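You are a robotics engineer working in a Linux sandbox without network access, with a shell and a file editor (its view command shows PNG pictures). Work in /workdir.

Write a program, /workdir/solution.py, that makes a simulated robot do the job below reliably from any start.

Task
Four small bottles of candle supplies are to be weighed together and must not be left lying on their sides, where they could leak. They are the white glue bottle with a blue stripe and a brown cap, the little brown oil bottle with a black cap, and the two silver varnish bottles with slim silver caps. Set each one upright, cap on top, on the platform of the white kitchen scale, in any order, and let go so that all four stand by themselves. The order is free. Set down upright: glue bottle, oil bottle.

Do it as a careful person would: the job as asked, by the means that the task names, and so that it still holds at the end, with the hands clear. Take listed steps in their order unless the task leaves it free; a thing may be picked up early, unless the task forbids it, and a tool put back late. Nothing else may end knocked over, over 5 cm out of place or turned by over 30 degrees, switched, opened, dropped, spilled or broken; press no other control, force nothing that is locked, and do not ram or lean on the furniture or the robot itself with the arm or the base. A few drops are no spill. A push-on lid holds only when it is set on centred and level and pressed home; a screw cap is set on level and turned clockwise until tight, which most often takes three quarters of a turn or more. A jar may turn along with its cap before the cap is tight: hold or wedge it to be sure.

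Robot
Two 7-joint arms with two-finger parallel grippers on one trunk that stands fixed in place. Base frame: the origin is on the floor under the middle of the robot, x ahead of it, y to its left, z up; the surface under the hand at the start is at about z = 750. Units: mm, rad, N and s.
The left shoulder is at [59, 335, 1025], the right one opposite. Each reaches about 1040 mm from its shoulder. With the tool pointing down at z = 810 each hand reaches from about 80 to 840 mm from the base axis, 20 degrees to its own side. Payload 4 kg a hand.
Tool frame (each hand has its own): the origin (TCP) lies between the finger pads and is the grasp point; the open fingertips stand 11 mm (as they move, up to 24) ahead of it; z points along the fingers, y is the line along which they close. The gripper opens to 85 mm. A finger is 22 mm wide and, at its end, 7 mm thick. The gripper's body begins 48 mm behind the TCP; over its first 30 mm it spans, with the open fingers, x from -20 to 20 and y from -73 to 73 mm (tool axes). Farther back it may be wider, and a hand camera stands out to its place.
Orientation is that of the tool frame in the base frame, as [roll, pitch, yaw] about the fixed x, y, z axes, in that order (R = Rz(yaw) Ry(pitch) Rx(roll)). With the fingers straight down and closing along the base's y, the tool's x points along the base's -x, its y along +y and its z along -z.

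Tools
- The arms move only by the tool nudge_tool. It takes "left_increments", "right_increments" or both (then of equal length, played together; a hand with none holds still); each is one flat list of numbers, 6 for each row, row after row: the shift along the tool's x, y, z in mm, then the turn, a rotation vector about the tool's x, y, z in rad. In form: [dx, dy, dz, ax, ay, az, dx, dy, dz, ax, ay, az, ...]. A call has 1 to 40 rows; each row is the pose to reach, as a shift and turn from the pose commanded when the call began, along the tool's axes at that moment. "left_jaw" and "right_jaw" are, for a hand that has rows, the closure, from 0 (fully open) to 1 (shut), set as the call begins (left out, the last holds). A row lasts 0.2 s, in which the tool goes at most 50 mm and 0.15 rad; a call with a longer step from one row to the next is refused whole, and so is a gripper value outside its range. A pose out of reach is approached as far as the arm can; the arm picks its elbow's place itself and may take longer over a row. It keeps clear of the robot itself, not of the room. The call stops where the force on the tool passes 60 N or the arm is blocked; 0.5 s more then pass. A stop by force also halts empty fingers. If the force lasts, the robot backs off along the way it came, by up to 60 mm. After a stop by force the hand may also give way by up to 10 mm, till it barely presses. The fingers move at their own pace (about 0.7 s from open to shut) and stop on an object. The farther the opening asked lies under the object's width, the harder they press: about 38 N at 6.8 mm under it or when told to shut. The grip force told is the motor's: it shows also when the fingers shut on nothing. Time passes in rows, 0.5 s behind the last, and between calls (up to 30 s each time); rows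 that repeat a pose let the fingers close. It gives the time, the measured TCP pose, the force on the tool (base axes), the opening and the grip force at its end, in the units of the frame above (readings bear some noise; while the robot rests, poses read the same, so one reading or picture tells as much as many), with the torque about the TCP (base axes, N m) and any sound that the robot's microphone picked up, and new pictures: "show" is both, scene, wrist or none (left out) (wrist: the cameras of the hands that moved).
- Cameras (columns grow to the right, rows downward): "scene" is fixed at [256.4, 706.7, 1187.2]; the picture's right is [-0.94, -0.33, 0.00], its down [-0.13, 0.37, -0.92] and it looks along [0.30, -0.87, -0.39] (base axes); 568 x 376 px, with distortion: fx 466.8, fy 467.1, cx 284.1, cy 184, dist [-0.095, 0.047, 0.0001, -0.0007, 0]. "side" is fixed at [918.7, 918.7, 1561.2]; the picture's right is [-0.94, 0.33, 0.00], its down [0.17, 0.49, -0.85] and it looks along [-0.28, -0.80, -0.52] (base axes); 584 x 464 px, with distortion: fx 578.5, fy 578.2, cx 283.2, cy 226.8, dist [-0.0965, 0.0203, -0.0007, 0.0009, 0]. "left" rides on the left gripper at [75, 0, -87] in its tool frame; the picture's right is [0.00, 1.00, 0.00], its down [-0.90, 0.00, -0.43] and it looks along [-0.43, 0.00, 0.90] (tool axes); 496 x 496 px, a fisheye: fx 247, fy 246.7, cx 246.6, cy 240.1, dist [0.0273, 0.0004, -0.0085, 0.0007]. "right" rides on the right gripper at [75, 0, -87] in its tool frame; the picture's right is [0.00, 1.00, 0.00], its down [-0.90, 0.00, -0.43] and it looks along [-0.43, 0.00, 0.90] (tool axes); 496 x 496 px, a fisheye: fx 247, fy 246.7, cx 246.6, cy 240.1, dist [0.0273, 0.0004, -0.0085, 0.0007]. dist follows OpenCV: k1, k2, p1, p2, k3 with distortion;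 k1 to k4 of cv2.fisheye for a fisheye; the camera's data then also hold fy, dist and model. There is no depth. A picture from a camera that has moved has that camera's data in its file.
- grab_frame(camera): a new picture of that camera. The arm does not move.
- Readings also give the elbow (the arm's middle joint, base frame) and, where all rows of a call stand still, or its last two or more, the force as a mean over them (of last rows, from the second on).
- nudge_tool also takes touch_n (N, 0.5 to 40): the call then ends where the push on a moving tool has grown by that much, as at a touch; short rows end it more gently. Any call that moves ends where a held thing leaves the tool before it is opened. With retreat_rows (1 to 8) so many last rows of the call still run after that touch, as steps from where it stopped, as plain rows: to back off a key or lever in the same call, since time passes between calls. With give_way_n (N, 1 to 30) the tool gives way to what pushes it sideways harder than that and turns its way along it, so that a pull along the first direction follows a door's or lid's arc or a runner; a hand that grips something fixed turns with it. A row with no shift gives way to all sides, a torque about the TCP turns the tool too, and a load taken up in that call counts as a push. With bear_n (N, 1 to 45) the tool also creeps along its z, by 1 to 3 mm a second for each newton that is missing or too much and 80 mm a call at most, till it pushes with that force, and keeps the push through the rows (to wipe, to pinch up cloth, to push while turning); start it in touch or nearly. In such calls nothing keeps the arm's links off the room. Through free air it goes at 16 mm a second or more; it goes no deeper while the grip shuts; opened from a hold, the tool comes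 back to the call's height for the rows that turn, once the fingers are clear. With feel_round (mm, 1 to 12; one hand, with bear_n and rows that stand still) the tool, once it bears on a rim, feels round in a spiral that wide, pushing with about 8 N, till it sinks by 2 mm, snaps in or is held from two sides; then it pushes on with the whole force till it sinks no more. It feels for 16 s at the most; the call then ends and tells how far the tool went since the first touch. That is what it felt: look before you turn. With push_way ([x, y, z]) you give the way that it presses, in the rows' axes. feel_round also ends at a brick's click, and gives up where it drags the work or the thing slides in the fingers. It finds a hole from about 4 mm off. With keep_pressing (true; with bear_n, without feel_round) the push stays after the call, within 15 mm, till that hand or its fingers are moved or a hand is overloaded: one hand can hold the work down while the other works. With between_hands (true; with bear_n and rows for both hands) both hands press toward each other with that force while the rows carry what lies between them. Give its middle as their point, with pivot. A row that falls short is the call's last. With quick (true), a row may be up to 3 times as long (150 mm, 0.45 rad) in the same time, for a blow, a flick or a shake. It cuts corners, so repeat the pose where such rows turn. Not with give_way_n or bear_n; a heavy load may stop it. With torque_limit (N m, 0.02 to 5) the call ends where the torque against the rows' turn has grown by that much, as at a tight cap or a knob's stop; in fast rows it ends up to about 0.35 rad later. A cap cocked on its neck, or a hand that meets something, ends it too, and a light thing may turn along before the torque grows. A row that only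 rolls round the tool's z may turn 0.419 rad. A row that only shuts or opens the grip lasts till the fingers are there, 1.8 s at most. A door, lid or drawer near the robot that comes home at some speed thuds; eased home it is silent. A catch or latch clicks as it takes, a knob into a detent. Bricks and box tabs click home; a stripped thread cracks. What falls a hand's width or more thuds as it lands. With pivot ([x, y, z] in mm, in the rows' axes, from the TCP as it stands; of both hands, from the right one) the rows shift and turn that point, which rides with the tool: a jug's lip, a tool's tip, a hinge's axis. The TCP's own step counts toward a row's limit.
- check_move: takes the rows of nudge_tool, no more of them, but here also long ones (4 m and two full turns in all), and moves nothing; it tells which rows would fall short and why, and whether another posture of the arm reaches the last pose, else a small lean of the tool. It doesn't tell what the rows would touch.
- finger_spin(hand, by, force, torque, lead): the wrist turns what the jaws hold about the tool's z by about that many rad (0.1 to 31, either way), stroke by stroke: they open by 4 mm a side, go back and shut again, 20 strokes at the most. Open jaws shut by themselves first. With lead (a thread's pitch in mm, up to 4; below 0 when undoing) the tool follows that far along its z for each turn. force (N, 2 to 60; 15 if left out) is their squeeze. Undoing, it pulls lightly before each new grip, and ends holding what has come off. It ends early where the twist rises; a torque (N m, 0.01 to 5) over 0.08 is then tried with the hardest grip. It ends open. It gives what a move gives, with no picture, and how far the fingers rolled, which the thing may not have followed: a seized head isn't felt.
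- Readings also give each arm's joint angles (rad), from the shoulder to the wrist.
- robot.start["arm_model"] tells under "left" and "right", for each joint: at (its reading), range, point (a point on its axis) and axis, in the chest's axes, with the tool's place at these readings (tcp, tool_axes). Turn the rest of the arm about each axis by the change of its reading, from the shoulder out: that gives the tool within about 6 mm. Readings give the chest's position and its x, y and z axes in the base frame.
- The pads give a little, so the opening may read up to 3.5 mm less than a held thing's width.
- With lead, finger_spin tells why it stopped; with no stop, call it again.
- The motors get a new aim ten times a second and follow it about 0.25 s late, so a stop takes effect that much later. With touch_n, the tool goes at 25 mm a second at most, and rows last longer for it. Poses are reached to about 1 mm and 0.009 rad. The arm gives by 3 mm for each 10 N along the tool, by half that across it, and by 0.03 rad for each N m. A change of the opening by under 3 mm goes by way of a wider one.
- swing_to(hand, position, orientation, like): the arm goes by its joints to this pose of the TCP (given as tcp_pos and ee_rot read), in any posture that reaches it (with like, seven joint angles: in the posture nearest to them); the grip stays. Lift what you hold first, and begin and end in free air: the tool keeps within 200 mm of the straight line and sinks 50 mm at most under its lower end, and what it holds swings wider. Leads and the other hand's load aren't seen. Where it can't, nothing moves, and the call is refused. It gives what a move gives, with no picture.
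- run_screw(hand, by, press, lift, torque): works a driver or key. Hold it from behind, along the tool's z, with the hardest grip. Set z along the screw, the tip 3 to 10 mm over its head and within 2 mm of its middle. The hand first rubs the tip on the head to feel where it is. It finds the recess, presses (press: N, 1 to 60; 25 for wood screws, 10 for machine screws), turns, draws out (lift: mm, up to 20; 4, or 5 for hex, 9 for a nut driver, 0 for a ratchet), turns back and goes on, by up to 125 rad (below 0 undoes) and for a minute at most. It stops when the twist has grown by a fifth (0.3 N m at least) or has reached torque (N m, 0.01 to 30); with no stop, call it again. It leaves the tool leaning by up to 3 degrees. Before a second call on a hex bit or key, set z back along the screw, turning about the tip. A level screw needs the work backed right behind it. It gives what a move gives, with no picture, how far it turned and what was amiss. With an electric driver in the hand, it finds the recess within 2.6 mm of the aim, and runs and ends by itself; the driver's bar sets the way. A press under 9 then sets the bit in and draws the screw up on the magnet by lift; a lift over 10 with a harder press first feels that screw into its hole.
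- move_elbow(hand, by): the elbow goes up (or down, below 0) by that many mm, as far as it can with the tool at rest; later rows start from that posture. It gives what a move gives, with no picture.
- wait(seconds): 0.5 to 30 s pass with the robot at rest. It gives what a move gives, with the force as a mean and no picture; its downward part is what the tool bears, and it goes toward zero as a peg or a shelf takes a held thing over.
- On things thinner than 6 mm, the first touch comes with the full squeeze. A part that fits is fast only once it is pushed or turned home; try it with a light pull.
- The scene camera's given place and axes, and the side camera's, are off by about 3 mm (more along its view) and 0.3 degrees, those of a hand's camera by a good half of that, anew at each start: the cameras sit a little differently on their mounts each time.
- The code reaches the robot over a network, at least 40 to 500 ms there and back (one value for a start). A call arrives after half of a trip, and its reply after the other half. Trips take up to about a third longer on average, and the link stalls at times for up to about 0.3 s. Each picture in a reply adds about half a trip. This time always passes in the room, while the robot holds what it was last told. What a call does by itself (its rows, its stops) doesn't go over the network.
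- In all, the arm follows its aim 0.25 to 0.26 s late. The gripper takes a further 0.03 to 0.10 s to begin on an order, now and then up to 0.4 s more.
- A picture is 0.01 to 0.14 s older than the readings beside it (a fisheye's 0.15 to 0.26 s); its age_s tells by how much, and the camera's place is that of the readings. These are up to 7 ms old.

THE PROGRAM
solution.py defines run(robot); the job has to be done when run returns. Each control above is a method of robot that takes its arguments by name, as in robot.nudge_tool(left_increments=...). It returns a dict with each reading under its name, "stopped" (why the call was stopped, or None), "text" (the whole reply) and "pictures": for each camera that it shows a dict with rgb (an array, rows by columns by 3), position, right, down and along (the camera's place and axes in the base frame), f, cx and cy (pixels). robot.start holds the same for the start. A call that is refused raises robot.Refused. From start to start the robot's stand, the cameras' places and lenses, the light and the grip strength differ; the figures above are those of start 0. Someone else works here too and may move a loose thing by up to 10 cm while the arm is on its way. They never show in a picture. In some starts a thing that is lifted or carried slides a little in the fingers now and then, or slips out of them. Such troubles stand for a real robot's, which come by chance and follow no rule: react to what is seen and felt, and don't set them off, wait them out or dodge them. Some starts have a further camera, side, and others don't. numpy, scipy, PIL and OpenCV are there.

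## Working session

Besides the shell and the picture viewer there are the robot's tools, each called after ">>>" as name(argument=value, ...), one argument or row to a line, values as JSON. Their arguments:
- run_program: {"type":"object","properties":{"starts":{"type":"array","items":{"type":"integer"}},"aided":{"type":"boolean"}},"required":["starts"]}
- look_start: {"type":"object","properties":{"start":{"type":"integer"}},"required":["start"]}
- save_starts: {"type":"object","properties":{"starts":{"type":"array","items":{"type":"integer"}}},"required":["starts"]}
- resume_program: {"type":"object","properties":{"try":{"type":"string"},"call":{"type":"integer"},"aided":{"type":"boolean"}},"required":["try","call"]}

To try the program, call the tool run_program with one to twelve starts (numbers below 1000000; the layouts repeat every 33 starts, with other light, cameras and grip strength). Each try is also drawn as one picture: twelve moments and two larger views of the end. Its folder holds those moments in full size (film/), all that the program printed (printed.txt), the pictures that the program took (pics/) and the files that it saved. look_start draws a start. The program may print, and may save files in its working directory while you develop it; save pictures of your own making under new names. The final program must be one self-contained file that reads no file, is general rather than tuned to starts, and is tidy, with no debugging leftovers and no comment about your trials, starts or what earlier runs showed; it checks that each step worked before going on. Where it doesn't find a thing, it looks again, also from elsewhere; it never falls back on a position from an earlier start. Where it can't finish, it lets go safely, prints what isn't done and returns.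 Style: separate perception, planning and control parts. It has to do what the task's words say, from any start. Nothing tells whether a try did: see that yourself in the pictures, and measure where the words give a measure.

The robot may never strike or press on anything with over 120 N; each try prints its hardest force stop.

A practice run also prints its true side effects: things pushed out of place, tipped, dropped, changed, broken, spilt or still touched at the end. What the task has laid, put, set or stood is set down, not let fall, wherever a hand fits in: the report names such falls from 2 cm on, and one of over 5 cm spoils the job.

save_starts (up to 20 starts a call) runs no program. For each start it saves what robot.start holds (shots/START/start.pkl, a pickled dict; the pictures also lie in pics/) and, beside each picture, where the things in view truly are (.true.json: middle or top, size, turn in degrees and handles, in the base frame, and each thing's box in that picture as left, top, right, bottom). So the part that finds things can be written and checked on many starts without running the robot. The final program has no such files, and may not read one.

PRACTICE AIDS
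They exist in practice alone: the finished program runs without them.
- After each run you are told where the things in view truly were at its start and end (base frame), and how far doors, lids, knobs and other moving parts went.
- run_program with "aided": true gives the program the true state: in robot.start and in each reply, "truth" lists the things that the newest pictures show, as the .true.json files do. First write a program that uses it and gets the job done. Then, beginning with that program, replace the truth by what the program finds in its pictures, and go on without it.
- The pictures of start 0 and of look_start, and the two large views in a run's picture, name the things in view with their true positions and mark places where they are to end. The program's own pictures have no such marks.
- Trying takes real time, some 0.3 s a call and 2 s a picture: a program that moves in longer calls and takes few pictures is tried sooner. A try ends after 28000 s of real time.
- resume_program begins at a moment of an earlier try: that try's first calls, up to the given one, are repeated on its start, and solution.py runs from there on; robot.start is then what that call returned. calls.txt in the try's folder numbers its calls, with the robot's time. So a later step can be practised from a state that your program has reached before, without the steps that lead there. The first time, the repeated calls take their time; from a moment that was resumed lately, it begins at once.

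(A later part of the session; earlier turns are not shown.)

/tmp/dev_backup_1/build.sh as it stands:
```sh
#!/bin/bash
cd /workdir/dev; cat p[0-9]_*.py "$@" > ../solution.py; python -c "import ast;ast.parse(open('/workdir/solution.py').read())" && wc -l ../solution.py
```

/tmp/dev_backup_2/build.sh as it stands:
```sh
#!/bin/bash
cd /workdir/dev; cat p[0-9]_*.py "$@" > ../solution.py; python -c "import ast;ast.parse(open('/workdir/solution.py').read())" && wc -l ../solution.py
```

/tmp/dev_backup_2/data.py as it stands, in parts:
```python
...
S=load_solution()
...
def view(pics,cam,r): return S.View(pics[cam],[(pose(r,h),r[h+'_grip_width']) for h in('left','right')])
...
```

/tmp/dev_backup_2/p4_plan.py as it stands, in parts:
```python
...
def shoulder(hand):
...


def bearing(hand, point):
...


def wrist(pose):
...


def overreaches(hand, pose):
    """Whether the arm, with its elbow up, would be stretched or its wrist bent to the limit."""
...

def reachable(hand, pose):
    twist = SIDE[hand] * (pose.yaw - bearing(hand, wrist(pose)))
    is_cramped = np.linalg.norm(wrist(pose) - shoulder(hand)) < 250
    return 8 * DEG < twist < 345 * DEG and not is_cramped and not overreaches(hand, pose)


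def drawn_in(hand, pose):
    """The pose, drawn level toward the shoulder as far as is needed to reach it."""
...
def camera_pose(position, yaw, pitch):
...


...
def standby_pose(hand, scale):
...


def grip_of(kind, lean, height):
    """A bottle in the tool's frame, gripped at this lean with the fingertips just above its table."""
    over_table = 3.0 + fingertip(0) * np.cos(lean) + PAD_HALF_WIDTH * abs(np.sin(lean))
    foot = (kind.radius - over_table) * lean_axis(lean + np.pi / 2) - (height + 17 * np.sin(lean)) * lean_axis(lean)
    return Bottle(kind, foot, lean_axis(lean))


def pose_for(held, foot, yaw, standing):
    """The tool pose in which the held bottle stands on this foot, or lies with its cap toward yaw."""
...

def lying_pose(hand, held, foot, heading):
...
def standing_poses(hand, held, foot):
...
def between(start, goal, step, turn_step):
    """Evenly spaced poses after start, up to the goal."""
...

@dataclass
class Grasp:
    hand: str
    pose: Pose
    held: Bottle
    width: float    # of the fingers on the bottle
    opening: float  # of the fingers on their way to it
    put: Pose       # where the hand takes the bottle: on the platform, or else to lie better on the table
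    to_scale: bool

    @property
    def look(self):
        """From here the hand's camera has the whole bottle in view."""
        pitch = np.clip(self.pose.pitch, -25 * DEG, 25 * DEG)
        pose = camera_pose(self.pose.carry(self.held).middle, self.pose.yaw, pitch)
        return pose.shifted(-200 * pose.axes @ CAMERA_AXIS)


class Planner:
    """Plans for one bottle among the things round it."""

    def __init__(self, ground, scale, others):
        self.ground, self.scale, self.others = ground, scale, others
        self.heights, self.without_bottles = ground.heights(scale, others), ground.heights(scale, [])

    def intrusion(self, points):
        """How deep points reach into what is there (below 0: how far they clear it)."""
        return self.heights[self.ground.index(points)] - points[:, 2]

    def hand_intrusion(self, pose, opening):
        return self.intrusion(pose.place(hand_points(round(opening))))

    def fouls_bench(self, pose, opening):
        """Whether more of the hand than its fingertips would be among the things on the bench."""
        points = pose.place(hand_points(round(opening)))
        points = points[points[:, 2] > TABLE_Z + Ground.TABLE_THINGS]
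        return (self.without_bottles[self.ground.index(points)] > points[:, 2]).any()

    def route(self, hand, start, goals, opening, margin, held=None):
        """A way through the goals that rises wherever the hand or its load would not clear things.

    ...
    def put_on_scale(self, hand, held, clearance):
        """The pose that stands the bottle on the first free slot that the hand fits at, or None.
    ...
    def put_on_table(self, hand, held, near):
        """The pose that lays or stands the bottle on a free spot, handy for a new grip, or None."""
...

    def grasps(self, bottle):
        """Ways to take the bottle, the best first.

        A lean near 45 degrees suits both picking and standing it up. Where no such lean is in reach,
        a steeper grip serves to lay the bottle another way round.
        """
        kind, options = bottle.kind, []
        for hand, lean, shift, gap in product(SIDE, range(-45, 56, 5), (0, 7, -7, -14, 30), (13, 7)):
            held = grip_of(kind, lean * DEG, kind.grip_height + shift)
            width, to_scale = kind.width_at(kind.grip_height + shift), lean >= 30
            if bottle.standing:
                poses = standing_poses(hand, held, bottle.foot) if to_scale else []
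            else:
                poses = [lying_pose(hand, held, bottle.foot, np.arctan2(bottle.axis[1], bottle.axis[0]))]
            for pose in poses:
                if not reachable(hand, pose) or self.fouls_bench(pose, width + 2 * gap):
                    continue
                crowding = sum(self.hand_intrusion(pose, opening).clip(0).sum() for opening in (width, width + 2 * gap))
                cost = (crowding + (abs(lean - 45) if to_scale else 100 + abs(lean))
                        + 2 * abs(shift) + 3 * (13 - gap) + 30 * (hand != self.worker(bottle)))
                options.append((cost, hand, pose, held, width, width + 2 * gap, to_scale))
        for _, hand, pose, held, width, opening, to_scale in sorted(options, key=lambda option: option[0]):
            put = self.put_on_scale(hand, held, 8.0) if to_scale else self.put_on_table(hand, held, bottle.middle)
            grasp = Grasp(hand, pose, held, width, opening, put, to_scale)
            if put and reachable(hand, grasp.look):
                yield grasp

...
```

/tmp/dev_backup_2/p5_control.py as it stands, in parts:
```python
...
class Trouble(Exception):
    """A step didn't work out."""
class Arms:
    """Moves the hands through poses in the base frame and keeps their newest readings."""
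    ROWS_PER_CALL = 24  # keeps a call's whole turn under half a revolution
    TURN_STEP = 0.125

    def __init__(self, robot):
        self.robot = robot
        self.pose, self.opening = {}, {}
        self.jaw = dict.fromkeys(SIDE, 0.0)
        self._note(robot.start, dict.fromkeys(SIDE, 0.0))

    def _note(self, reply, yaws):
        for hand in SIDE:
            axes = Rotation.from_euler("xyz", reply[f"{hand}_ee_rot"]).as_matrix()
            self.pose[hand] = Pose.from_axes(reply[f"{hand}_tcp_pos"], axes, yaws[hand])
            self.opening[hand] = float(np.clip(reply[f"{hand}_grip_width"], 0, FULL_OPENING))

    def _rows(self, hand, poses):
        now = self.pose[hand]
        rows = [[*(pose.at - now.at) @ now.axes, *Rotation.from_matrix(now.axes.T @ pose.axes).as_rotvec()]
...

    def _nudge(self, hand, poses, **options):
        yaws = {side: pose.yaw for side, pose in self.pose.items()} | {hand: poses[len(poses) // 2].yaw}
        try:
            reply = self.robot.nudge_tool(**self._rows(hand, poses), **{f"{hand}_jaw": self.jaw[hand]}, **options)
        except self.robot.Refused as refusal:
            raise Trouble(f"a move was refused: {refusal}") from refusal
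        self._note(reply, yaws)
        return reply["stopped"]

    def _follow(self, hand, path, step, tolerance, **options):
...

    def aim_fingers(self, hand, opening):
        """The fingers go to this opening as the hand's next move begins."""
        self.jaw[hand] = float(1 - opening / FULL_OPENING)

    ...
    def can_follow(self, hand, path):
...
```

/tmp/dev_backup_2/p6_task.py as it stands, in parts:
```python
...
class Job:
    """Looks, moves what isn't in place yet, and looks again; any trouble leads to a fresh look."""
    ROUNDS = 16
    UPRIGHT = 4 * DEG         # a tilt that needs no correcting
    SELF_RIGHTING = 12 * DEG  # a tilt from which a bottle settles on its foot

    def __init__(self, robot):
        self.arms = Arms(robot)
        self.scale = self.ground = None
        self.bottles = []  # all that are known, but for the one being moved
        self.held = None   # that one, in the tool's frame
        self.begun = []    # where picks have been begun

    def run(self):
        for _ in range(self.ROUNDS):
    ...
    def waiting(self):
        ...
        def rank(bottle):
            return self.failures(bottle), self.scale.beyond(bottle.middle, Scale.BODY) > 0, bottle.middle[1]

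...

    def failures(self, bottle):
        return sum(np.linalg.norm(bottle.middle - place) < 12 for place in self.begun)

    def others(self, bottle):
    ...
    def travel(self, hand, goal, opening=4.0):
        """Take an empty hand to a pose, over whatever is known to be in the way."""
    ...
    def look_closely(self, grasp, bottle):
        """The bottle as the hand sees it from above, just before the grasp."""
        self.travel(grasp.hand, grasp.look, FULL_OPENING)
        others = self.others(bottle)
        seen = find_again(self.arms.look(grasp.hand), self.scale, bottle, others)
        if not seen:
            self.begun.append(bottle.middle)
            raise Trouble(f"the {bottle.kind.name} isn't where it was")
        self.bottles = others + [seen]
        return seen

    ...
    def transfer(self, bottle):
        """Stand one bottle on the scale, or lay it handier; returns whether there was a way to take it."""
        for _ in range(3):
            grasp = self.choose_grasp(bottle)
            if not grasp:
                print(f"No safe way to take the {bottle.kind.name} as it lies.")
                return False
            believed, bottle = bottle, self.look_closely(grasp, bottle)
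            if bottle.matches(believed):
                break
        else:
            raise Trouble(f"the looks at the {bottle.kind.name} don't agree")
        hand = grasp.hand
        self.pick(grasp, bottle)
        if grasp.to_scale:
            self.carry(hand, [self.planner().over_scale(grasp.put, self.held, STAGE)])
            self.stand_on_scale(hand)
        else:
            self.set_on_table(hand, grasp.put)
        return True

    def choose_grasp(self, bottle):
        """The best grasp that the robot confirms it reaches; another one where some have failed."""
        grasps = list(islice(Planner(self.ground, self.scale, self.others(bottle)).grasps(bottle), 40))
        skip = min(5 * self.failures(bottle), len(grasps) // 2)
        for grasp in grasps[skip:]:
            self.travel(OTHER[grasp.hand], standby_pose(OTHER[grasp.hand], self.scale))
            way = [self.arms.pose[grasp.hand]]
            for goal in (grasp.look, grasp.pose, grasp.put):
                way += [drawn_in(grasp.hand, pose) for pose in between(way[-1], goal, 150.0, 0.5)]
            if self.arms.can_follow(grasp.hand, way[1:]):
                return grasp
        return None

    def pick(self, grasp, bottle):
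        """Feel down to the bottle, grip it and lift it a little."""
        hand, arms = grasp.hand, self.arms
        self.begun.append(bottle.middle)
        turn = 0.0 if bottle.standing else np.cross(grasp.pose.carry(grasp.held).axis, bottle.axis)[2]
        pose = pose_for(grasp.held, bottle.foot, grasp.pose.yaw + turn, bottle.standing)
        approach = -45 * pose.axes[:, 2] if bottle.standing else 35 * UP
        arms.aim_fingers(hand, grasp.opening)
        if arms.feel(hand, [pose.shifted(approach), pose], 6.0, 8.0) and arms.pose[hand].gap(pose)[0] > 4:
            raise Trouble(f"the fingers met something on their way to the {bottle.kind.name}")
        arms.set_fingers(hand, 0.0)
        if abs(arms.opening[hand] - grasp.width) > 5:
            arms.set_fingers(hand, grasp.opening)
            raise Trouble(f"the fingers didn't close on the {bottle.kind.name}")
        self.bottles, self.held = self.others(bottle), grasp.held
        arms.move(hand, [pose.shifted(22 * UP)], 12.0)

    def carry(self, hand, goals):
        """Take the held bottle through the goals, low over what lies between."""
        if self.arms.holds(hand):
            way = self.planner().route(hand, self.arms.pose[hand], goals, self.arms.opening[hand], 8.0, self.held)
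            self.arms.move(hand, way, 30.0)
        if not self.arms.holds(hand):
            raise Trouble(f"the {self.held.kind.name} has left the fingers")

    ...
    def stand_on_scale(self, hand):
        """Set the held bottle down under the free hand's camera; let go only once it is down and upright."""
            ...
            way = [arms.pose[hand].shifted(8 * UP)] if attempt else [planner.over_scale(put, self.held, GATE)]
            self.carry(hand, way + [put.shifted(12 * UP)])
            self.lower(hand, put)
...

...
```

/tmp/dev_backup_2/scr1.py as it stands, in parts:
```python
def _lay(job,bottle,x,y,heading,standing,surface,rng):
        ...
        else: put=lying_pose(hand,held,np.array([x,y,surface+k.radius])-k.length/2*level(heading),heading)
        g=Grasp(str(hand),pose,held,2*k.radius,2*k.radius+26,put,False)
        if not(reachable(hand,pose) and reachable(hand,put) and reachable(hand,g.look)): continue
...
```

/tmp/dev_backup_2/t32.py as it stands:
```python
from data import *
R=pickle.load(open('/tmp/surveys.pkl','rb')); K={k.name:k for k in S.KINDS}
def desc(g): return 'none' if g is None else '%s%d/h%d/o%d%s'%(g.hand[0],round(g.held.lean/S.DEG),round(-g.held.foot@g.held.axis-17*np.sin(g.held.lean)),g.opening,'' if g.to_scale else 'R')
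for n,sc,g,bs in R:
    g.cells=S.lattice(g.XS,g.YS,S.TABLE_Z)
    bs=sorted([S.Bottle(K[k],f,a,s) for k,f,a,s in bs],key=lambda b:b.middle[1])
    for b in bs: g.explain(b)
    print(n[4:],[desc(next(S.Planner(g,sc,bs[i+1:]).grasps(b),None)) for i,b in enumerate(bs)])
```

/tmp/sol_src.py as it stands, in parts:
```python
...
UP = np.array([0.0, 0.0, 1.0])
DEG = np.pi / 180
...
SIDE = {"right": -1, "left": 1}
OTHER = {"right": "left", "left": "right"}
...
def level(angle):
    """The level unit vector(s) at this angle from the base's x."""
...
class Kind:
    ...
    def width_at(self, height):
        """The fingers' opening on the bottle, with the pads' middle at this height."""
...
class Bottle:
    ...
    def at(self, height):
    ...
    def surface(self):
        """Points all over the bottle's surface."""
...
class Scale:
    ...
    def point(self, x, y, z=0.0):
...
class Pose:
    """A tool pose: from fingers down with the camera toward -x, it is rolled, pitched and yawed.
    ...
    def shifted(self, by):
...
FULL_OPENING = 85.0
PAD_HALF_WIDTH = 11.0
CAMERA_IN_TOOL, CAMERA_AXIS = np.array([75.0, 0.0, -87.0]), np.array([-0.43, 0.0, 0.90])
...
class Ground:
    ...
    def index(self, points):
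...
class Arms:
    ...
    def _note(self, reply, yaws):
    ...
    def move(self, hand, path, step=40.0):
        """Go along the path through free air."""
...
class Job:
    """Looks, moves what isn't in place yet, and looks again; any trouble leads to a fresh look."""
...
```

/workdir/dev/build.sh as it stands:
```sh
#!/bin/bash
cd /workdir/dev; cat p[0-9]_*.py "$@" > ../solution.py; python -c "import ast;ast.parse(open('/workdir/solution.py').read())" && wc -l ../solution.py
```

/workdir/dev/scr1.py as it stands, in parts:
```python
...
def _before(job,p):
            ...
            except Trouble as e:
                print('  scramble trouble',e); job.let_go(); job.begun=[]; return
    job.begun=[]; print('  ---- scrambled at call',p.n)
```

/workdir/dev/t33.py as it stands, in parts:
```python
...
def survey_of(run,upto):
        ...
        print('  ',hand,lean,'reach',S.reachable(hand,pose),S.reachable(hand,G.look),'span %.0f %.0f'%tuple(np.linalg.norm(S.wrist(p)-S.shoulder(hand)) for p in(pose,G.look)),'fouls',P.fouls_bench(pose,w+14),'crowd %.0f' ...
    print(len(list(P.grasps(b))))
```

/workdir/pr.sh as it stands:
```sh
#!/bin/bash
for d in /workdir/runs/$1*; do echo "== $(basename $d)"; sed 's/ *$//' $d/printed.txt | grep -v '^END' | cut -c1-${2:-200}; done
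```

```bash
cd /workdir && cat > dev/dbg2.py <<'E'

def run(robot):
    job=Job(robot); a=job.arms; h='right'
    print('start',np.round(a.pose[h].at),robot.start[h+'_joint angles'])
    for pitch in (0,20,35,50):
        pose=Pose(np.array([560.,-250,1020]),SIDE[h]*20*DEG,pitch*DEG)
        a.move(h,[pose])
        try:
            r=robot.swing_to(hand=h,position=list(map(float,pose.at)),orientation=list(map(float,Rotation.from_matrix(pose.axes).as_euler('xyz'))),like=[0,.6,0,1.3,0,1.2,2.6])
            a._note(r,{s:a.pose[s].yaw for s in SIDE})
            print(pitch,'t',r['time'],r['stopped'],np.round(r[h+'_joint angles'],2),r[h+'_elbow'],r[h+'_tcp_pos'],r['text'][-200:].replace('\n',' '))
        except robot.Refused as e: print(pitch,'refused',e)
    print('END'+' '*3000)
E
dev/build.sh dbg2.py
```

```text
1280 ../solution.py
```

>>> resume_program(
  try="021_start65",
  call=110,
)

```text
start 65: the program ran to its end; ended at 187 s after 8 calls; force stops 0; side effects: none; picture: runs/023_start65/film.png
truly, at the start (base frame, mm): wick glue bottle middle [604.0, -273.0, 766.0], turned -135.0 degrees; kitchen scale pan top [843.0, 25.0, 768.0], turned -90.0 degrees; rose oil bottle middle [550.0, 41.0, 762.0], turned 11.0 degrees; top coat bottle middle [550.0, 211.0, 765.0], turned -90.0 degrees; base coat bottle middle [548.0, -108.0, 765.0], turned -14.0 degrees; top coat bottle cap middle [550.0, 171.0, 766.0], turned -90.0 degrees; base coat bottle cap middle [548.0, -148.0, 766.0], turned -14.0 degrees; green wax cactus middle [550.0, -220.0, 764.0], turned -90.0 degrees; soy wax cube middle [550.0, 282.0, 759.0], turned -90.0 degrees; soy wax cube middle [549.0, 103.0, 759.0], turned -86.0 degrees; soy wax cube middle [550.0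, -40.0, 759.0], turned -90.0 degrees; rose oil bottle cap middle [555.0, 5.0, 761.0], turned 11.0 degrees
truly, at the end (base frame, mm): wick glue bottle middle [870.0, -16.0, 789.0], turned -34.0 degrees; kitchen scale pan top [843.0, 25.0, 768.0], turned -90.0 degrees; rose oil bottle middle [550.0, 41.0, 762.0], turned 11.0 degrees; top coat bottle middle [620.0, 2.0, 765.0], turned 134.0 degrees; base coat bottle middle [658.0, -111.0, 765.0], turned 132.0 degrees; soy wax cube middle [549.0, 103.0, 759.0], turned -86.0 degrees; round candle glass middle [760.0, 160.0, 773.0], turned -90.0 degrees; soy wax cube middle [550.0, 282.0, 759.0], turned -90.0 degrees; tabbed wick middle [800.0, 215.0, 785.0], turned -90.0 degrees; green wax cactus middle [550.0, -220.0, 764.0], turned -90.0 degrees; brown mailer box middle [752.0, 300.0, 763.0], turned -88.0 degrees; rose oil bottle cap middle [555.0, 5.0, 761.0], turned 11.0 degrees; tabbed wick middle [832.0, 227.0, 785.0], turned -90.0 degrees; top coat bottle cap middle [588.0, -21.0, 766.0], turned 134.0 degrees; seven-cup succulent mould middle [762.0, -164.0, 836.0], turned -79.0 degrees; round candle glass middle [850.0, 165.0, 773.0], turned -90.0 degrees
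truly, parts that move: tool case lid turns from 0 (shut) to 100 (open) degrees: -0 at the start, -0 to -0 on the way, -0 at the end; kitchen scale tare button slides from 0 (shut) to 2 (open) mm: -0 at the start, -0 to -0 on the way, -0 at the end
```

```bash
cd /workdir && ./pr.sh 023 420; cat runs/023*/calls.txt | tail -9
```

```text
== 023_start65
start [ 636. -170.  963.] [0.503, 0.782, 0.531, 1.018, 2.775, -1.422, -0.056]
0 t 179.2 None [ 0.08  0.5  -0.14  1.29  0.07  1.36  2.58] [262.3, -319.3, 1396.5] [559.9, -250.0, 1019.7] t_joint angles: [0.075, 0.499, -0.14, 1.286, 0.072, 1.36, 2.578] right_elbow: [262.3, -319.3, 1396.5] chest position: [0.0, 0.1, 1024.8] chest axes: [[1.0, 0.0, 0.0], [0.0, 1.0, 0.0], [0.0, 0.0, 1.0]]
20 t 181.5 None [ 0.14  0.31 -0.18  1.64  0.33  0.94  2.32] [187.0, -317.6, 1426.5] [560.0, -250.4, 1020.0] t_joint angles: [0.143, 0.309, -0.18, 1.644, 0.33, 0.935, 2.321] right_elbow: [187.0, -317.6, 1426.5] chest position: [0.0, 0.1, 1024.8] chest axes: [[1.0, 0.0, 0.0], [0.0, 1.0, 0.0], [0.0, 0.0, 1.0]]
35 t 184.3 None [0.54 0.22 0.17 1.89 0.61 0.65 2.  ] [140.9, -284.6, 1436.2] [559.9, -249.9, 1020.0] t_joint angles: [0.538, 0.22, 0.173, 1.892, 0.607, 0.651, 1.997] right_elbow: [140.9, -284.6, 1436.2] chest position: [0.0, 0.1, 1024.8] chest axes: [[1.0, 0.0, 0.0], [0.0, 1.0, 0.0], [0.0, 0.0, 1.0]]
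50 t 187.3 None [1.28 0.3  0.94 2.12 1.1  0.38 1.4 ] [101.9, -206.9, 1427.6] [560.3, -249.7, 1020.4] _joint angles: [1.278, 0.295, 0.941, 2.124, 1.098, 0.382, 1.403] right_elbow: [101.9, -206.9, 1427.6] chest position: [0.0, 0.1, 1024.8] chest axes: [[1.0, 0.0, 0.0], [0.0, 1.0, 0.0], [0.0, 0.0, 1.0]]
110 165.2 s grab_frame
111 166.8 s nudge_tool
112 179.2 s swing_to
113 180.4 s nudge_tool
114 181.5 s swing_to
115 182.7 s nudge_tool
116 184.3 s swing_to
117 185.8 s nudge_tool
118 187.3 s swing_to
```

```bash
cd /workdir/dev && python - <<'E'
import pickle,numpy as np
log=pickle.load(open('/workdir/runs/021_start65/log.pkl','rb'))
for e in log[:22]:
    t=e[4].get('seven-cup succulent mould')
    if t: print(e[0],e[1],t['centre'],t['yaw'])
E
python - <<'E'
s=open('/workdir/dev/p4_plan.py').read()
def rep(a,b):
    global s
    assert s.count(a)==1,a
    s=s.replace(a,b)
rep('''def reachable(hand, pose):
    twist = SIDE[hand] * (pose.yaw - bearing(hand, wrist(pose)))
    is_cramped = np.linalg.norm(wrist(pose) - shoulder(hand)) < 250
    return 8 * DEG < twist < 345 * DEG and not is_cramped and not overreaches(hand, pose)
''','''def twist(hand, pose):
    """How far the wrist is turned outward."""
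    return SIDE[hand] * (pose.yaw - bearing(hand, wrist(pose)))


def reachable(hand, pose):
    is_cramped = np.linalg.norm(wrist(pose) - shoulder(hand)) < 250
    return 8 * DEG < twist(hand, pose) < 345 * DEG and not is_cramped and not overreaches(hand, pose)
''')
rep('''def grip_of(kind, lean, height):''','''def free_air_pose(hand):
    return Pose(np.array([560.0, SIDE[hand] * 250, 1030]), SIDE[hand] * 20 * DEG, 0.0)


def grip_of(kind, lean, height):''')
rep('''    @property
    def look(self):
        """From here the hand's camera has the whole bottle in view."""
        pitch = np.clip(self.pose.pitch, -25 * DEG, 25 * DEG)
        pose = camera_pose(self.pose.carry(self.held).middle, self.pose.yaw, pitch)
        return pose.shifted(-200 * pose.axes @ CAMERA_AXIS)
''','''    @property
    def target(self):
        return self.pose.carry(self.held).middle

    @property
    def look(self):
        """From here the hand's camera has the whole bottle in view."""
        pose = camera_pose(self.target, self.pose.yaw, np.clip(self.pose.pitch, -25 * DEG, 25 * DEG))
        return drawn_in(self.hand, pose.shifted(-200 * pose.axes @ CAMERA_AXIS))
''')
rep('''    def grasps(self, bottle):
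        """Ways to take the bottle, the best first.

        A lean near 45 degrees suits both picking and standing it up. Where no such lean is in reach,
        a steeper grip serves to lay the bottle another way round.
        """''','''    def grasps(self, bottle, failed):
        """Ways to take the bottle, the best first; those like grasps that have failed count as worse.

        A lean near 45 degrees suits both picking and standing it up. Where no such lean is in reach,
        a steeper grip serves to lay the bottle another way round.
        """''')
rep('''                cost = (crowding + (abs(lean - 45) if to_scale else 100 + abs(lean))
''','''                doubt = sum(15 * earlier + 20 * np.isclose(old.held.lean, held.lean)
                            for earlier, old in enumerate(failed) if old.hand == hand)
                cost = (crowding + doubt + (abs(lean - 45) if to_scale else 100 + abs(lean))
''')
open('/workdir/dev/p4_plan.py','w').write(s)

s=open('/workdir/dev/p5_control.py').read()
rep('''    TURN_STEP = 0.125
''','''    TURN_STEP = 0.125
    USUAL_JOINTS = (0.0, 0.6, 0.0, 1.3, 0.0, 1.2, 2.6)  # elbow up, wrist bent down
''')
rep("self.pose, self.opening = {}, {}","self.pose, self.opening, self.joints = {}, {}, {}")
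rep('''0, FULL_OPENING))

''','''0, FULL_OPENING))
            self.joints[hand] = reply[f"{hand}_joint angles"]

''')
rep('''    def _nudge(self, hand, poses, **options):
        yaws = {side: pose.yaw for side, pose in self.pose.items()} | {hand: poses[len(poses) // 2].yaw}
        try:
            reply = self.robot.nudge_tool(**self._rows(hand, poses), **{f"{hand}_jaw": self.jaw[hand]}, **options)
        except self.robot.Refused as refusal:
            raise Trouble(f"a move was refused: {refusal}") from refusal
        self._note(reply, yaws)
        return reply["stopped"]
''','''    def _command(self, control, yaws, **arguments):
        """Call a control that moves a hand to near the given yaw; returns why it stopped, if it did."""
        try:
            reply = control(**arguments)
        except self.robot.Refused as refusal:
            raise Trouble(f"a move was refused: {refusal}") from refusal
        self._note(reply, {side: pose.yaw for side, pose in self.pose.items()} | yaws)
        return reply["stopped"]

    def _nudge(self, hand, poses, **options):
        return self._command(self.robot.nudge_tool, {hand: poses[len(poses) // 2].yaw},
                             **self._rows(hand, poses), **{f"{hand}_jaw": self.jaw[hand]}, **options)
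''')
rep('''    def aim_fingers(self''','''    def is_flipped(self, hand):
        """Whether the wrist has rolled over, as it may where the hand comes in line with the forearm."""
        return abs(self.joints[hand][4]) > np.pi / 2

    def unflip(self, hand):
        """Bring the arm back to its usual posture; the hand needs free air all round."""
        pose = self.pose[hand]
        self._command(self.robot.swing_to, {}, hand=hand, position=pose.at.tolist(), like=list(self.USUAL_JOINTS),
                      orientation=Rotation.from_matrix(pose.axes).as_euler("xyz").tolist())

    def aim_fingers(self''')
open('/workdir/dev/p5_control.py','w').write(s)

s=open('/workdir/dev/p6_task.py').read()
rep("        self.begun = []    # where picks have been begun","        self.tried = []    # the grasps that have been begun")
rep("return self.failures(bottle), self","return len(self.failed_on(bottle)), self")
rep('''    def failures(self, bottle):
        return sum(np.linalg.norm(bottle.middle - place) < 12 for place in self.begun)
''','''    def failed_on(self, bottle):
        """The grasps that were tried where this bottle still is."""
        return [grasp for grasp in self.tried if np.linalg.norm(bottle.middle - grasp.target) < 12]
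''')
rep('''            self.begun.append(bottle.middle)
            raise Trouble(f"the {bottle.kind.name} isn't where''','''            raise Trouble(f"the {bottle.kind.name} isn't where''')
rep('''        self.begun.append(bottle.middle)
''','')
rep('''            believed, bottle = bottle,''','''            self.tried.append(grasp)
            believed, bottle = bottle,''')
rep('''        """The best grasp that the robot confirms it reaches; another one where some have failed."""
        grasps = list(islice(Planner(self.ground, self.scale, self.others(bottle)).grasps(bottle), 40))
        skip = min(5 * self.failures(bottle), len(grasps) // 2)
        for grasp in grasps[skip:]:
            self.travel(OTHER[grasp.hand], standby_pose(OTHER[grasp.hand], self.scale))
            way = [self.arms.pose[grasp.hand]]
            for goal in (grasp.look, grasp.pose, grasp.put):
                way += [drawn_in(grasp.hand, pose) for pose in between(way[-1], goal, 150.0, 0.5)]
            if self.arms.can_follow(grasp.hand, way[1:]):
                return grasp
        return None
''','''        """The best grasp that the robot confirms it reaches, with both arms made ready for it."""
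        planner = Planner(self.ground, self.scale, self.others(bottle))
        for grasp in islice(planner.grasps(bottle, self.failed_on(bottle)), 40):
            hand = grasp.hand
            self.travel(OTHER[hand], standby_pose(OTHER[hand], self.scale))
            if self.arms.is_flipped(hand) and twist(hand, grasp.pose) > self.FLIPPED_TWIST:
                self.travel(hand, free_air_pose(hand))
                self.arms.unflip(hand)
            way = [self.arms.pose[hand]]
            for goal in (grasp.look, grasp.pose, grasp.put):
                way += [drawn_in(hand, pose) for pose in between(way[-1], goal, 150.0, 0.5)]
            if self.arms.can_follow(hand, way[1:]):
                return grasp
        return None
''')
rep('''    UPRIGHT = 4 * DEG         # a tilt that needs no correcting
    SELF_RIGHTING = 12 * DEG  # a tilt from which a bottle settles on its foot
''','''    UPRIGHT = 4 * DEG          # a tilt that needs no correcting
    SELF_RIGHTING = 12 * DEG   # a tilt from which a bottle settles on its foot
    FLIPPED_TWIST = 150 * DEG  # as far as a wrist that has rolled over can safely turn
''')
rep('''            if self.arms.is_flipped''','''            if self.arms.is_flipped''')
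open('/workdir/dev/p6_task.py','w').write(s)
E
sed -i 's/job\.begun=/job.tried=/g' scr1.py scr2.py drop1.py; sed -i 's/\.grasps(b)/.grasps(b,[])/' t28.py t32.py t33.py; ./build.sh tail.py
cat > t34.py <<'E'
from t33 import *
sc,g,bs=survey_of('021_start64',8); print(sc.centre)
def desc(g): return '--' if g is None else '%s%d%s'%(g.hand[0],round(g.held.lean/S.DEG),'' if g.to_scale else 'R')
for k in (S.GLUE,S.OIL):
  for x,y in((-100,0),(-40,-40),(-40,40),(20,-40),(20,40)):
    row=[]
    for h in range(-180,180,30):
        a=S.level(h*S.DEG); b=S.Bottle(k,sc.point(x,y,k.radius)-a*k.length/2,a)
        row.append(desc(next(S.Planner(g,sc,[]).grasps(b,[]),None)))
    print(k.name[:4],str((x,y)).ljust(10),' '.join(r.ljust(6) for r in row))
E
python t34.py
```

```text
3 look_with_both [761.0, -163.0, 836.0] -80.0
4 look_with_both [761.0, -163.0, 836.0] -80.0
7 look_with_both [761.0, -163.0, 836.0] -80.0
8 look_with_both [761.0, -163.0, 836.0] -80.0
22 look_closely [761.0, -163.0, 836.0] -80.0
80 look_with_both [762.0, -164.0, 836.0] -79.0
81 look_with_both [762.0, -164.0, 836.0] -79.0
84 look_with_both [762.0, -164.0, 836.0] -79.0
85 look_with_both [762.0, -164.0, 836.0] -79.0
89 look_closely [762.0, -164.0, 836.0] -79.0
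101 stand_on_scale [762.0, -164.0, 836.0] -79.0
110 look_with_both [762.0, -164.0, 836.0] -79.0
111 look_with_both [762.0, -164.0, 836.0] -79.0
114 look_with_both [762.0, -164.0, 836.0] -79.0
115 look_with_both [762.0, -164.0, 836.0] -79.0
123 look_with_both [762.0, -164.0, 836.0] -79.0
124 look_with_both [762.0, -164.0, 836.0] -79.0
127 look_with_both [762.0, -164.0, 836.0] -79.0
128 look_with_both [762.0, -164.0, 836.0] -79.0
1359 ../solution.py
[843.87646348  23.8200008  768.        ]
glue (-100, 0)  l45    r45    r45    r45    l-10R  r-20R  l-5R   l-10R  r-10R  l45    l45    l45   
glue (-40, -40) r45    r45    r30    --     l-25R  r-30R  r-20R  --     --     --     l45    l45   
glue (-40, 40)  l45    r45    r45    --     --     --     l-15R  l-25R  r-30R  --     l30    l40   
glue (20, -40)  r45    r45    --     --     l-40R  --     r-30R  --     --     --     l45    l45   
glue (20, 40)   l45    r45    r50    --     --     --     l-25R  l-45R  --     --     --     l45   
oil  (-100, 0)  l45    r45    r45    r45    l-10R  r-20R  l-5R   l-10R  r-15R  l45    l45    l45   
oil  (-40, -40) r45    r40    r30    --     l-25R  r-30R  r-20R  --     --     --     l45    l45   
oil  (-40, 40)  l45    r45    r45    --     --     --     l-15R  l-25R  r-30R  --     l30    l40   
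oil  (20, -40)  r45    r40    --     --     l-40R  --     r-30R  --     --     --     l45    l45   
oil  (20, 40)   l45    r45    r50    --     --     --     l-25R  l-45R  --     --     --     l40   
```

```bash
cd /workdir/dev && python - <<'E'
s=open('p4_plan.py').read()
def rep(a,b):
    global s
    assert s.count(a)==1,a
    s=s.replace(a,b)
a=s.index('@dataclass\nclass Grasp:'); b=s.index('class Planner:')
s=s[:a]+'''@dataclass
class Grasp:
    hand: str
    bottle: Bottle    # as it was seen
    pose: Pose
    held: Bottle      # as it will sit in the tool's frame
    width: float      # of the fingers on the bottle
    opening: float    # of the fingers on their way to it
    to_scale: bool
    put: Pose = None  # where the hand takes the bottle: on the platform, or else to lie better on the table

    @property
    def look(self):
        """From here the hand's camera has the whole bottle in view."""
        pose = camera_pose(self.bottle.middle, self.pose.yaw, np.clip(self.pose.pitch, -25 * DEG, 25 * DEG))
        return drawn_in(self.hand, pose.shifted(-200 * pose.axes @ CAMERA_AXIS))

    def pose_at(self, seen):
        """The pose, following the bottle to where it is now seen."""
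        turn = np.cross(self.bottle.axis, seen.axis)[2]
        offset = Rotation.from_rotvec(turn * UP).apply(self.pose.at - self.bottle.middle)
        return replace(self.pose, at=seen.middle + offset, yaw=self.pose.yaw + turn)


def possible_grasps(bottle, skew):
    """All grasps within reach; with a skew, the fingers turn a lying bottle by that angle as they close.

    A lean near 45 degrees suits both picking a bottle and standing it up. Where no such lean is in reach,
    a steeper grip serves to lay it another way round. Each grasp comes with a cost for being less than ideal.
    """
    kind, heading = bottle.kind, np.arctan2(bottle.axis[1], bottle.axis[0]) + skew
    handier = "left" if (bottle.middle + 600 * bottle.axis)[1] > 0 else "right"  # it has the shorter turn to make
    for hand, lean, shift, gap in product(SIDE, range(-45, 56, 5), (0, 7, -7, -14, 30), (13, 7)):
        height, to_scale = kind.grip_height + shift, lean >= 30
        held, width = grip_of(kind, lean * DEG, height), kind.width_at(height)
        opening = width / np.cos(skew) + 2 * (gap + 2 * PAD_HALF_WIDTH * abs(np.tan(skew)))
        if bottle.standing:
            poses = standing_poses(hand, held, bottle.foot) if to_scale else []
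        else:
            poses = [lying_pose(hand, held, bottle.at(height) - height * level(heading), heading)]
        cost = (abs(lean - 45) if to_scale else 100 + abs(lean)) + 2 * abs(shift) + 3 * (13 - gap)
        for pose in poses:
            if opening <= FULL_OPENING and reachable(hand, pose):
                yield cost + 30 * (hand != handier), Grasp(hand, bottle, pose, held, width, opening, to_scale)


'''+s[b:]
a=s.index('    def grasps(self, bottle, failed):')
s=s[:a]+'''    def grasps(self, bottle, failed):
        """Ways to take the bottle, the best first: with room for the fingers, and unlike those that have failed."""
        def rank(option):
            cost, grasp = option
            crowding = sum(self.hand_intrusion(grasp.pose, gap).clip(0).sum() for gap in (grasp.width, grasp.opening))
            doubt = sum(15 * earlier + 20 * np.isclose(old.held.lean, grasp.held.lean)
                        for earlier, old in enumerate(failed) if old.hand == grasp.hand)
            return cost + crowding + doubt

        for skew in (0,) if bottle.standing else (0, 18, -18, 34, -34):
            for _, grasp in sorted(possible_grasps(bottle, skew * DEG), key=rank):
                hand, held = grasp.hand, grasp.held
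                is_hemmed_in = skew and self.intrusion(grasp.pose.carry(held).surface()).max() > 1
                if is_hemmed_in or self.fouls_bench(grasp.pose, grasp.opening) or not reachable(hand, grasp.look):
                    continue
                put = (self.put_on_scale(hand, held, clearance=8.0) if grasp.to_scale
                       else self.put_on_table(hand, held, bottle.middle))
                if put:
                    yield replace(grasp, put=put)
'''
open('p4_plan.py','w').write(s)
s=open('p6_task.py').read()
rep('bottle.middle - grasp.target','bottle.middle - grasp.bottle.middle')
rep('''        hand, arms = grasp.hand, self.arms
        turn = 0.0 if bottle.standing else np.cross(grasp.pose.carry(grasp.held).axis, bottle.axis)[2]
        pose = pose_for(grasp.held, bottle.foot, grasp.pose.yaw + turn, bottle.standing)
''','''        hand, arms, pose = grasp.hand, self.arms, grasp.pose_at(bottle)
''')
rep('''    def carry(self, hand, goals):
        """Take the held bottle through the goals, low over what lies between."""''','''    def carry(self, hand, goals, step=30.0):
        """Take the held bottle through the goals, low over what lies between."""''')
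rep("self.arms.move(hand, way, 30.0)","self.arms.move(hand, way, step)")
rep("self.carry(hand, way + [put.shifted(12 * UP)])","self.carry(hand, way + [put.shifted(12 * UP)], step=20.0)")
open('p6_task.py','w').write(s)
s=open('scr1.py').read()
rep("Grasp(str(hand),pose,held,2*k.radius,2*k.radius+26,put,False)","Grasp(str(hand),bottle,pose,held,2*k.radius,2*k.radius+26,False,put)")
open('scr1.py','w').write(s)
s=open('t34.py').read()
rep("'' if g.to_scale else 'R')","('' if g.to_scale else 'R')+('*' if g.pose.carry(g.held).axis@g.bottle.axis<.99 else ''))")
s+='''
for k in (S.GLUE,S.VARNISH):
  for x in(655,670,685):
    row=[]
    for h in range(-180,180,30):
        a=S.level(h*S.DEG); b=S.Bottle(k,np.array([x,-170,750+k.radius])-a*k.length/2,a)
        row.append('.' if b.surface()[:,0].max()>716 else desc(next(S.Planner(g,sc,[]).grasps(b,[]),None)))
    print(k.name[:4],str(x).ljust(10),' '.join(r.ljust(6) for r in row))
'''
open('t34.py','w').write(s)
E
./build.sh tail.py; time python t34.py; python t32.py | awk '{$1=""; print}' | sort | uniq -c
```

```text
1368 ../solution.py
[843.87646348  23.8200008  768.        ]
glue (-100, 0)  l45    r45    r45    r45    l-10R  r-20R  l-5R   l-10R  r-10R  l45    l45    l45   
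glue (-40, -40) r45    r45    r30    l-30R* l-25R  r-30R  r-20R  l-25R* r-20R* l45*   l45    l45   
glue (-40, 40)  l45    r45    r45    r45*   l-15R* l-15R* l-15R  l-25R  r-30R  l30*   l30    l40   
glue (20, -40)  r45    r45    r40*   l-40R* l-40R  r-35R* r-30R  l-40R* --     l45*   l45    l45   
glue (20, 40)   l45    r45    r50    r45*   l-30R* l-30R* l-25R  l-45R  r-35R* l35*   l40*   l45   
oil  (-100, 0)  l45    r45    r45    r45    l-10R  r-20R  l-5R   l-10R  r-15R  l45    l45    l45   
oil  (-40, -40) r45    r40    r30    l-30R* l-25R  r-30R  r-20R  l-25R* r-15R* l45*   l45    l45   
oil  (-40, 40)  l45    r45    r45    r45*   l-15R* r-35R* l-15R  l-25R  r-30R  l30*   l30    l40   
oil  (20, -40)  r45    r40    r40*   l-40R* l-40R  r-35R* r-30R  l-40R* --     l45*   l45    l45   
oil  (20, 40)   l45    r45    r50    r45*   l-30R* l-30R* l-25R  l-45R  r-35R* l35*   l40*   l40   
glue 655        r45    r45    r45    r-30R* r0R    r0R    r0R    r-5R   r0R    l50*   l45    l45   
glue 670        r45    r45    r45    --     r-35R  r0R    r0R    r0R    r-35R  --     l45    l45   
glue 685        .      .      .      --     .      .      .      .      .      --     .      .     
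varn 655        r45    r45    r45    r-25R* r0R    r0R    r0R    r-5R   r0R    l45    l45    l45   
varn 670        r45    r45    r45    r-45R* r-30R  r0R    r0R    r0R    r-30R  r-45R* l45    l45   
varn 685        .      .      .      --     r-40R  .      .      .      r-40R  --     .      .     
     23  ['r35/h32/o58', 'r45/h26/o56', 'r45/h27/o49', 'r45/h26/o56']
real	0m33.546s
user	0m33.588s
sys	0m0.156s
```

>>> resume_program(
  try="021_start63",
  call=43,
)

```text
start 63: the program ran to its end; ended at 137 s after 19 calls; force stops 0; side effects: none; picture: runs/024_start63/film.png
truly, at the start (base frame, mm): wick glue bottle middle [604.0, -273.0, 766.0], turned -135.0 degrees; kitchen scale pan top [843.0, 25.0, 768.0], turned -90.0 degrees; rose oil bottle middle [550.0, 41.0, 762.0], turned 11.0 degrees; top coat bottle middle [550.0, 211.0, 765.0], turned -90.0 degrees; base coat bottle middle [548.0, -108.0, 765.0], turned -14.0 degrees; top coat bottle cap middle [550.0, 171.0, 766.0], turned -90.0 degrees; soy wax cube middle [549.0, 103.0, 759.0], turned -86.0 degrees; soy wax cube middle [550.0, 282.0, 759.0], turned -90.0 degrees; rose oil bottle cap middle [555.0, 5.0, 761.0], turned 11.0 degrees; base coat bottle cap middle [548.0, -148.0, 766.0], turned -14.0 degrees; soy wax cube middle [550.0, -40.0, 759.0], turned -90.0 degrees; green wax cactus middle [550.0, -220.0, 764.0], turned -90.0 degrees; seven-cup succulent mould middle [761.0, -163.0, 836.0], turned -80.0 degrees; round candle glass middle [760.0, 160.0, 773.0], turned -90.0 degrees; wick glue bottle cap middle [634.0, -303.0, 766.0], turned -135.0 degrees
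truly, at the end (base frame, mm): wick glue bottle middle [578.0, -346.0, 766.0], turned 120.0 degrees; kitchen scale pan top [843.0, 25.0, 768.0], turned -90.0 degrees; rose oil bottle middle [821.0, 52.0, 780.0], turned -14.0 degrees; top coat bottle middle [497.0, -242.0, 765.0], turned -75.0 degrees; base coat bottle middle [548.0, -108.0, 765.0], turned -14.0 degrees; seven-cup succulent mould middle [761.0, -163.0, 836.0], turned -80.0 degrees; kitchen scale tare button middle [739.0, -30.0, 769.0], slid to -0.0 (shut 0.0, open 2.0); tool case lid middle [823.0, -175.0, 815.0], turned to -0.0 degrees (shut 0.0, open 100.0); rose oil bottle cap middle [810.0, 17.0, 779.0], turned -14.0 degrees; grey-green wax slab middle [878.0, -155.0, 837.0], turned -90.0 degrees; blue silicone tub middle [878.0, -155.0, 838.0], turned -90.0 degrees; kitchen scale middle [825.0, 25.0, 759.0], turned -90.0 degrees; white tool case middle [823.0, -175.0, 778.0], turned -90.0 degrees; soy wax cube middle [549.0, 103.0, 759.0], turned -86.0 degrees; round candle glass middle [760.0, 160.0, 773.0], turned -90.0 degrees; soy wax cube middle [550.0, -40.0, 759.0], turned -90.0 degrees
truly, parts that move: tool case lid turns from 0 (shut) to 100 (open) degrees: -0 at the start, -0 to -0 on the way, -0 at the end; kitchen scale tare button slides from 0 (shut) to 2 (open) mm: -0 at the start, -0 to -0 on the way, -0 at the end
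```

>>> resume_program(
  try="021_start64",
  call=105,
)

```text
start 64: the program ran to its end; ended at 515 s after 72 calls; force stops 0; side effects: none; picture: runs/025_start64/film.png
truly, at the start (base frame, mm): wick glue bottle middle [604.0, -273.0, 766.0], turned -135.0 degrees; kitchen scale pan top [843.0, 25.0, 768.0], turned -90.0 degrees; rose oil bottle middle [550.0, 41.0, 762.0], turned 11.0 degrees; top coat bottle middle [550.0, 211.0, 765.0], turned -90.0 degrees; base coat bottle middle [548.0, -108.0, 765.0], turned -14.0 degrees; soy wax cube middle [550.0, 282.0, 759.0], turned -90.0 degrees; top coat bottle cap middle [550.0, 171.0, 766.0], turned -90.0 degrees; soy wax cube middle [549.0, 103.0, 759.0], turned -86.0 degrees; base coat bottle cap middle [548.0, -148.0, 766.0], turned -14.0 degrees; green wax cactus middle [550.0, -220.0, 764.0], turned -90.0 degrees; soy wax cube middle [550.0, -40.0, 759.0], turned -90.0 degrees; rose oil bottle cap middle [555.0, 5.0, 761.0], turned 11.0 degrees; wick glue bottle cap middle [634.0, -303.0, 766.0], turned -135.0 degrees; brown mailer box middle [752.0, 300.0, 763.0], turned -88.0 degrees; round candle glass middle [760.0, 160.0, 773.0], turned -90.0 degrees; seven-cup succulent mould middle [761.0, -163.0, 836.0], turned -80.0 degrees
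truly, at the end (base frame, mm): wick glue bottle middle [811.0, 42.0, 789.0], turned -30.0 degrees; kitchen scale pan top [843.0, 25.0, 768.0], turned -90.0 degrees; rose oil bottle middle [806.0, -19.0, 793.0], turned 36.0 degrees; top coat bottle middle [868.0, -20.0, 788.0], turned 12.0 degrees; base coat bottle middle [887.0, 42.0, 783.0], turned 118.0 degrees; seven-cup succulent mould middle [761.0, -163.0, 836.0], turned -80.0 degrees; green wax cactus middle [550.0, -220.0, 764.0], turned -90.0 degrees; soy wax cube middle [549.0, 103.0, 759.0], turned -86.0 degrees; round candle glass middle [760.0, 160.0, 773.0], turned -90.0 degrees; tool case lid middle [823.0, -175.0, 815.0], turned to -0.0 degrees (shut 0.0, open 100.0); soy wax cube middle [550.0, 282.0, 759.0], turned -90.0 degrees; tabbed wick middle [800.0, 215.0, 785.0], turned -90.0 degrees; wick glue bottle cap middle [811.0, 42.0, 832.0], turned -30.0 degrees; soy wax cube middle [550.0, -40.0, 759.0], turned -90.0 degrees; kitchen scale tare button middle [739.0, -30.0, 769.0], slid to -0.0 (shut 0.0, open 2.0); rose oil bottle cap middle [806.0, -19.0, 830.0], turned 36.0 degrees
truly, parts that move: tool case lid turns from 0 (shut) to 100 (open) degrees: -0 at the start, -0 to -0 on the way, -0 at the end; kitchen scale tare button slides from 0 (shut) to 2 (open) mm: -0 at the start, -0 to -0 on the way, -0 at the end; dial turns from 0 (shut) to 355 (open) degrees: 0 at the start, 0 to 0 on the way, 0 at the end
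```

>>> resume_program(
  try="021_start65",
  call=110,
)

```text
start 65: the program ran to its end; ended at 336 s after 134 calls; force stops 0; side effects: none; picture: runs/026_start65/film.png
truly, at the start (base frame, mm): wick glue bottle middle [604.0, -273.0, 766.0], turned -135.0 degrees; kitchen scale pan top [843.0, 25.0, 768.0], turned -90.0 degrees; rose oil bottle middle [550.0, 41.0, 762.0], turned 11.0 degrees; top coat bottle middle [550.0, 211.0, 765.0], turned -90.0 degrees; base coat bottle middle [548.0, -108.0, 765.0], turned -14.0 degrees; top coat bottle cap middle [550.0, 171.0, 766.0], turned -90.0 degrees; base coat bottle cap middle [548.0, -148.0, 766.0], turned -14.0 degrees; green wax cactus middle [550.0, -220.0, 764.0], turned -90.0 degrees; soy wax cube middle [550.0, 282.0, 759.0], turned -90.0 degrees; soy wax cube middle [549.0, 103.0, 759.0], turned -86.0 degrees; soy wax cube middle [550.0, -40.0, 759.0], turned -90.0 degrees; rose oil bottle cap middle [555.0, 5.0, 761.0], turned 11.0 degrees
truly, at the end (base frame, mm): wick glue bottle middle [870.0, -16.0, 789.0], turned -34.0 degrees; kitchen scale pan top [843.0, 25.0, 768.0], turned -90.0 degrees; rose oil bottle middle [810.0, -16.0, 793.0], turned 36.0 degrees; top coat bottle middle [869.0, 68.0, 788.0], turned -9.0 degrees; base coat bottle middle [658.0, -111.0, 765.0], turned 132.0 degrees; seven-cup succulent mould middle [762.0, -164.0, 836.0], turned -79.0 degrees; base coat bottle cap middle [682.0, -79.0, 766.0], turned 132.0 degrees; green wax cactus middle [550.0, -220.0, 764.0], turned -90.0 degrees; soy wax cube middle [549.0, 103.0, 759.0], turned -86.0 degrees; round candle glass middle [760.0, 160.0, 773.0], turned -90.0 degrees; tool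 case lid middle [823.0, -175.0, 815.0], turned to -0.0 degrees (shut 0.0, open 100.0); soy wax cube middle [550.0, 282.0, 759.0], turned -90.0 degrees; tabbed wick middle [800.0, 215.0, 785.0], turned -90.0 degrees; soy wax cube middle [550.0, -40.0, 759.0], turned -90.0 degrees; kitchen scale tare button middle [739.0, -30.0, 769.0], slid to -0.0 (shut 0.0, open 2.0); brown mailer box middle [752.0, 300.0, 763.0], turned -88.0 degrees
truly, parts that move: tool case lid turns from 0 (shut) to 100 (open) degrees: -0 at the start, -0 to -0 on the way, -0 at the end; kitchen scale tare button slides from 0 (shut) to 2 (open) mm: -0 at the start, -0 to -0 on the way, -0 at the end
```

```bash
cd /workdir && ./pr.sh '02[456]' 150 | grep -v 'close \|stood\|held w\|CHECK'
```

```text
== 024_start63
Looking again, since the right hand fell short by 256 mm and 1.78 rad.
While letting go, the right hand fell short by 45 mm and 0.01 rad.
Looking again, since the right hand fell short by 225 mm and 1.76 rad.
Looking again, since the right hand fell short by 222 mm and 1.74 rad.
Looking again, since the right hand fell short by 217 mm and 1.71 rad.
Looking again, since the right hand fell short by 213 mm and 1.69 rad.
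Looking again, since the right hand fell short by 210 mm and 1.67 rad.
Looking again, since the right hand fell short by 206 mm and 1.64 rad.
Looking again, since the right hand fell short by 200 mm and 1.61 rad.
Looking again, since the right hand fell short by 195 mm and 1.58 rad.
Looking again, since the right hand fell short by 190 mm and 1.55 rad.
Looking again, since the right hand fell short by 186 mm and 1.52 rad.
Looking again, since the right hand fell short by 182 mm and 1.49 rad.
Looking again, since the right hand fell short by 177 mm and 1.46 rad.
Looking again, since the right hand fell short by 168 mm and 1.40 rad.
Looking again, since the right hand fell short by 160 mm and 1.34 rad.
Looking again, since the right hand fell short by 151 mm and 1.28 rad.
While drawing back, the right hand fell short by 142 mm and 1.22 rad.
Not done: no glue bottle, no oil bottle, no varnish bottle, no varnish bottle was seen standing on the scale.
time 137.4 calls 19 pics 0
== 025_start64
Looking again, since the left hand fell short by 108 mm and 1.32 rad.
  10 survey t=273 scale [844.  23. 768.] -0.3 [('o', 0.91, 'S', 805, -20), ('g', 0.85, 'S', 794, 69), ('v', 0.78, 'S', 868, -20), ('v', 0.42, 'L', 856
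  15 grasp varn right lean 40 yaw -164 roll 0 h 56 w 18 open 44 put yaw 1 True
Looking again, since the fingers met something on their way to the varnish bottle.
  28 survey t=324 scale [844.  23. 768.] -0.2 [('o', 0.92, 'S', 805, -20), ('g', 0.89, 'S', 794, 68), ('v', 0.78, 'S', 868, -21), ('v', 0.42, 'L', 856
  30 grasp varn right lean 40 yaw -163 roll 0 h 56 w 18 open 44 put yaw 1 True
Looking again, since the fingers met something on their way to the varnish bottle.
  44 survey t=372 scale [844.  23. 768.] -0.1 [('o', 0.91, 'S', 805, -20), ('g', 0.84, 'S', 805, 58), ('v', 0.69, 'S', 869, -20), ('v', 0.35, 'L', 857
  49 grasp varn right lean 45 yaw -161 roll 0 h 56 w 18 open 44 put yaw 1 True
Looking again, since the fingers met something on their way to the varnish bottle.
  70 survey t=480 scale [844.  23. 768.] -0.3 [('o', 0.9, 'S', 805, -20), ('g', 0.88, 'S', 811, 41), ('v', 0.5, 'S', 868, -20)]
Not done: no varnish bottle was seen standing on the scale.
time 515.1 calls 72 pics 23
== 026_start65
  6 survey t=171 scale [844.  26. 768.] 0.0 [('g', 0.93, 'S', 871, -14), ('o', 0.82, 'L', 551, 30), ('v', 0.67, 'L', 669, -94), ('v', 0.58, 'L', 602, 
No safe way to take the varnish bottle as it lies.
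  50 grasp varn right lean 45 yaw -142 roll 0 h 26 w 31 open 57 put yaw 1 True
  67 grasp oil  right lean 45 yaw -82 roll 0 h 27 w 23 open 49 put yaw 13 True
  89 survey t=292 scale [844.  26. 768.] 0.0 [('o', 0.93, 'S', 809, -14), ('g', 0.93, 'S', 870, -15), ('v', 0.77, 'S', 869, 69), ('v', 0.67, 'L', 669,
No safe way to take the varnish bottle as it lies.
Not done: no varnish bottle was seen standing on the scale.
time 336.0 calls 134 pics 16
```

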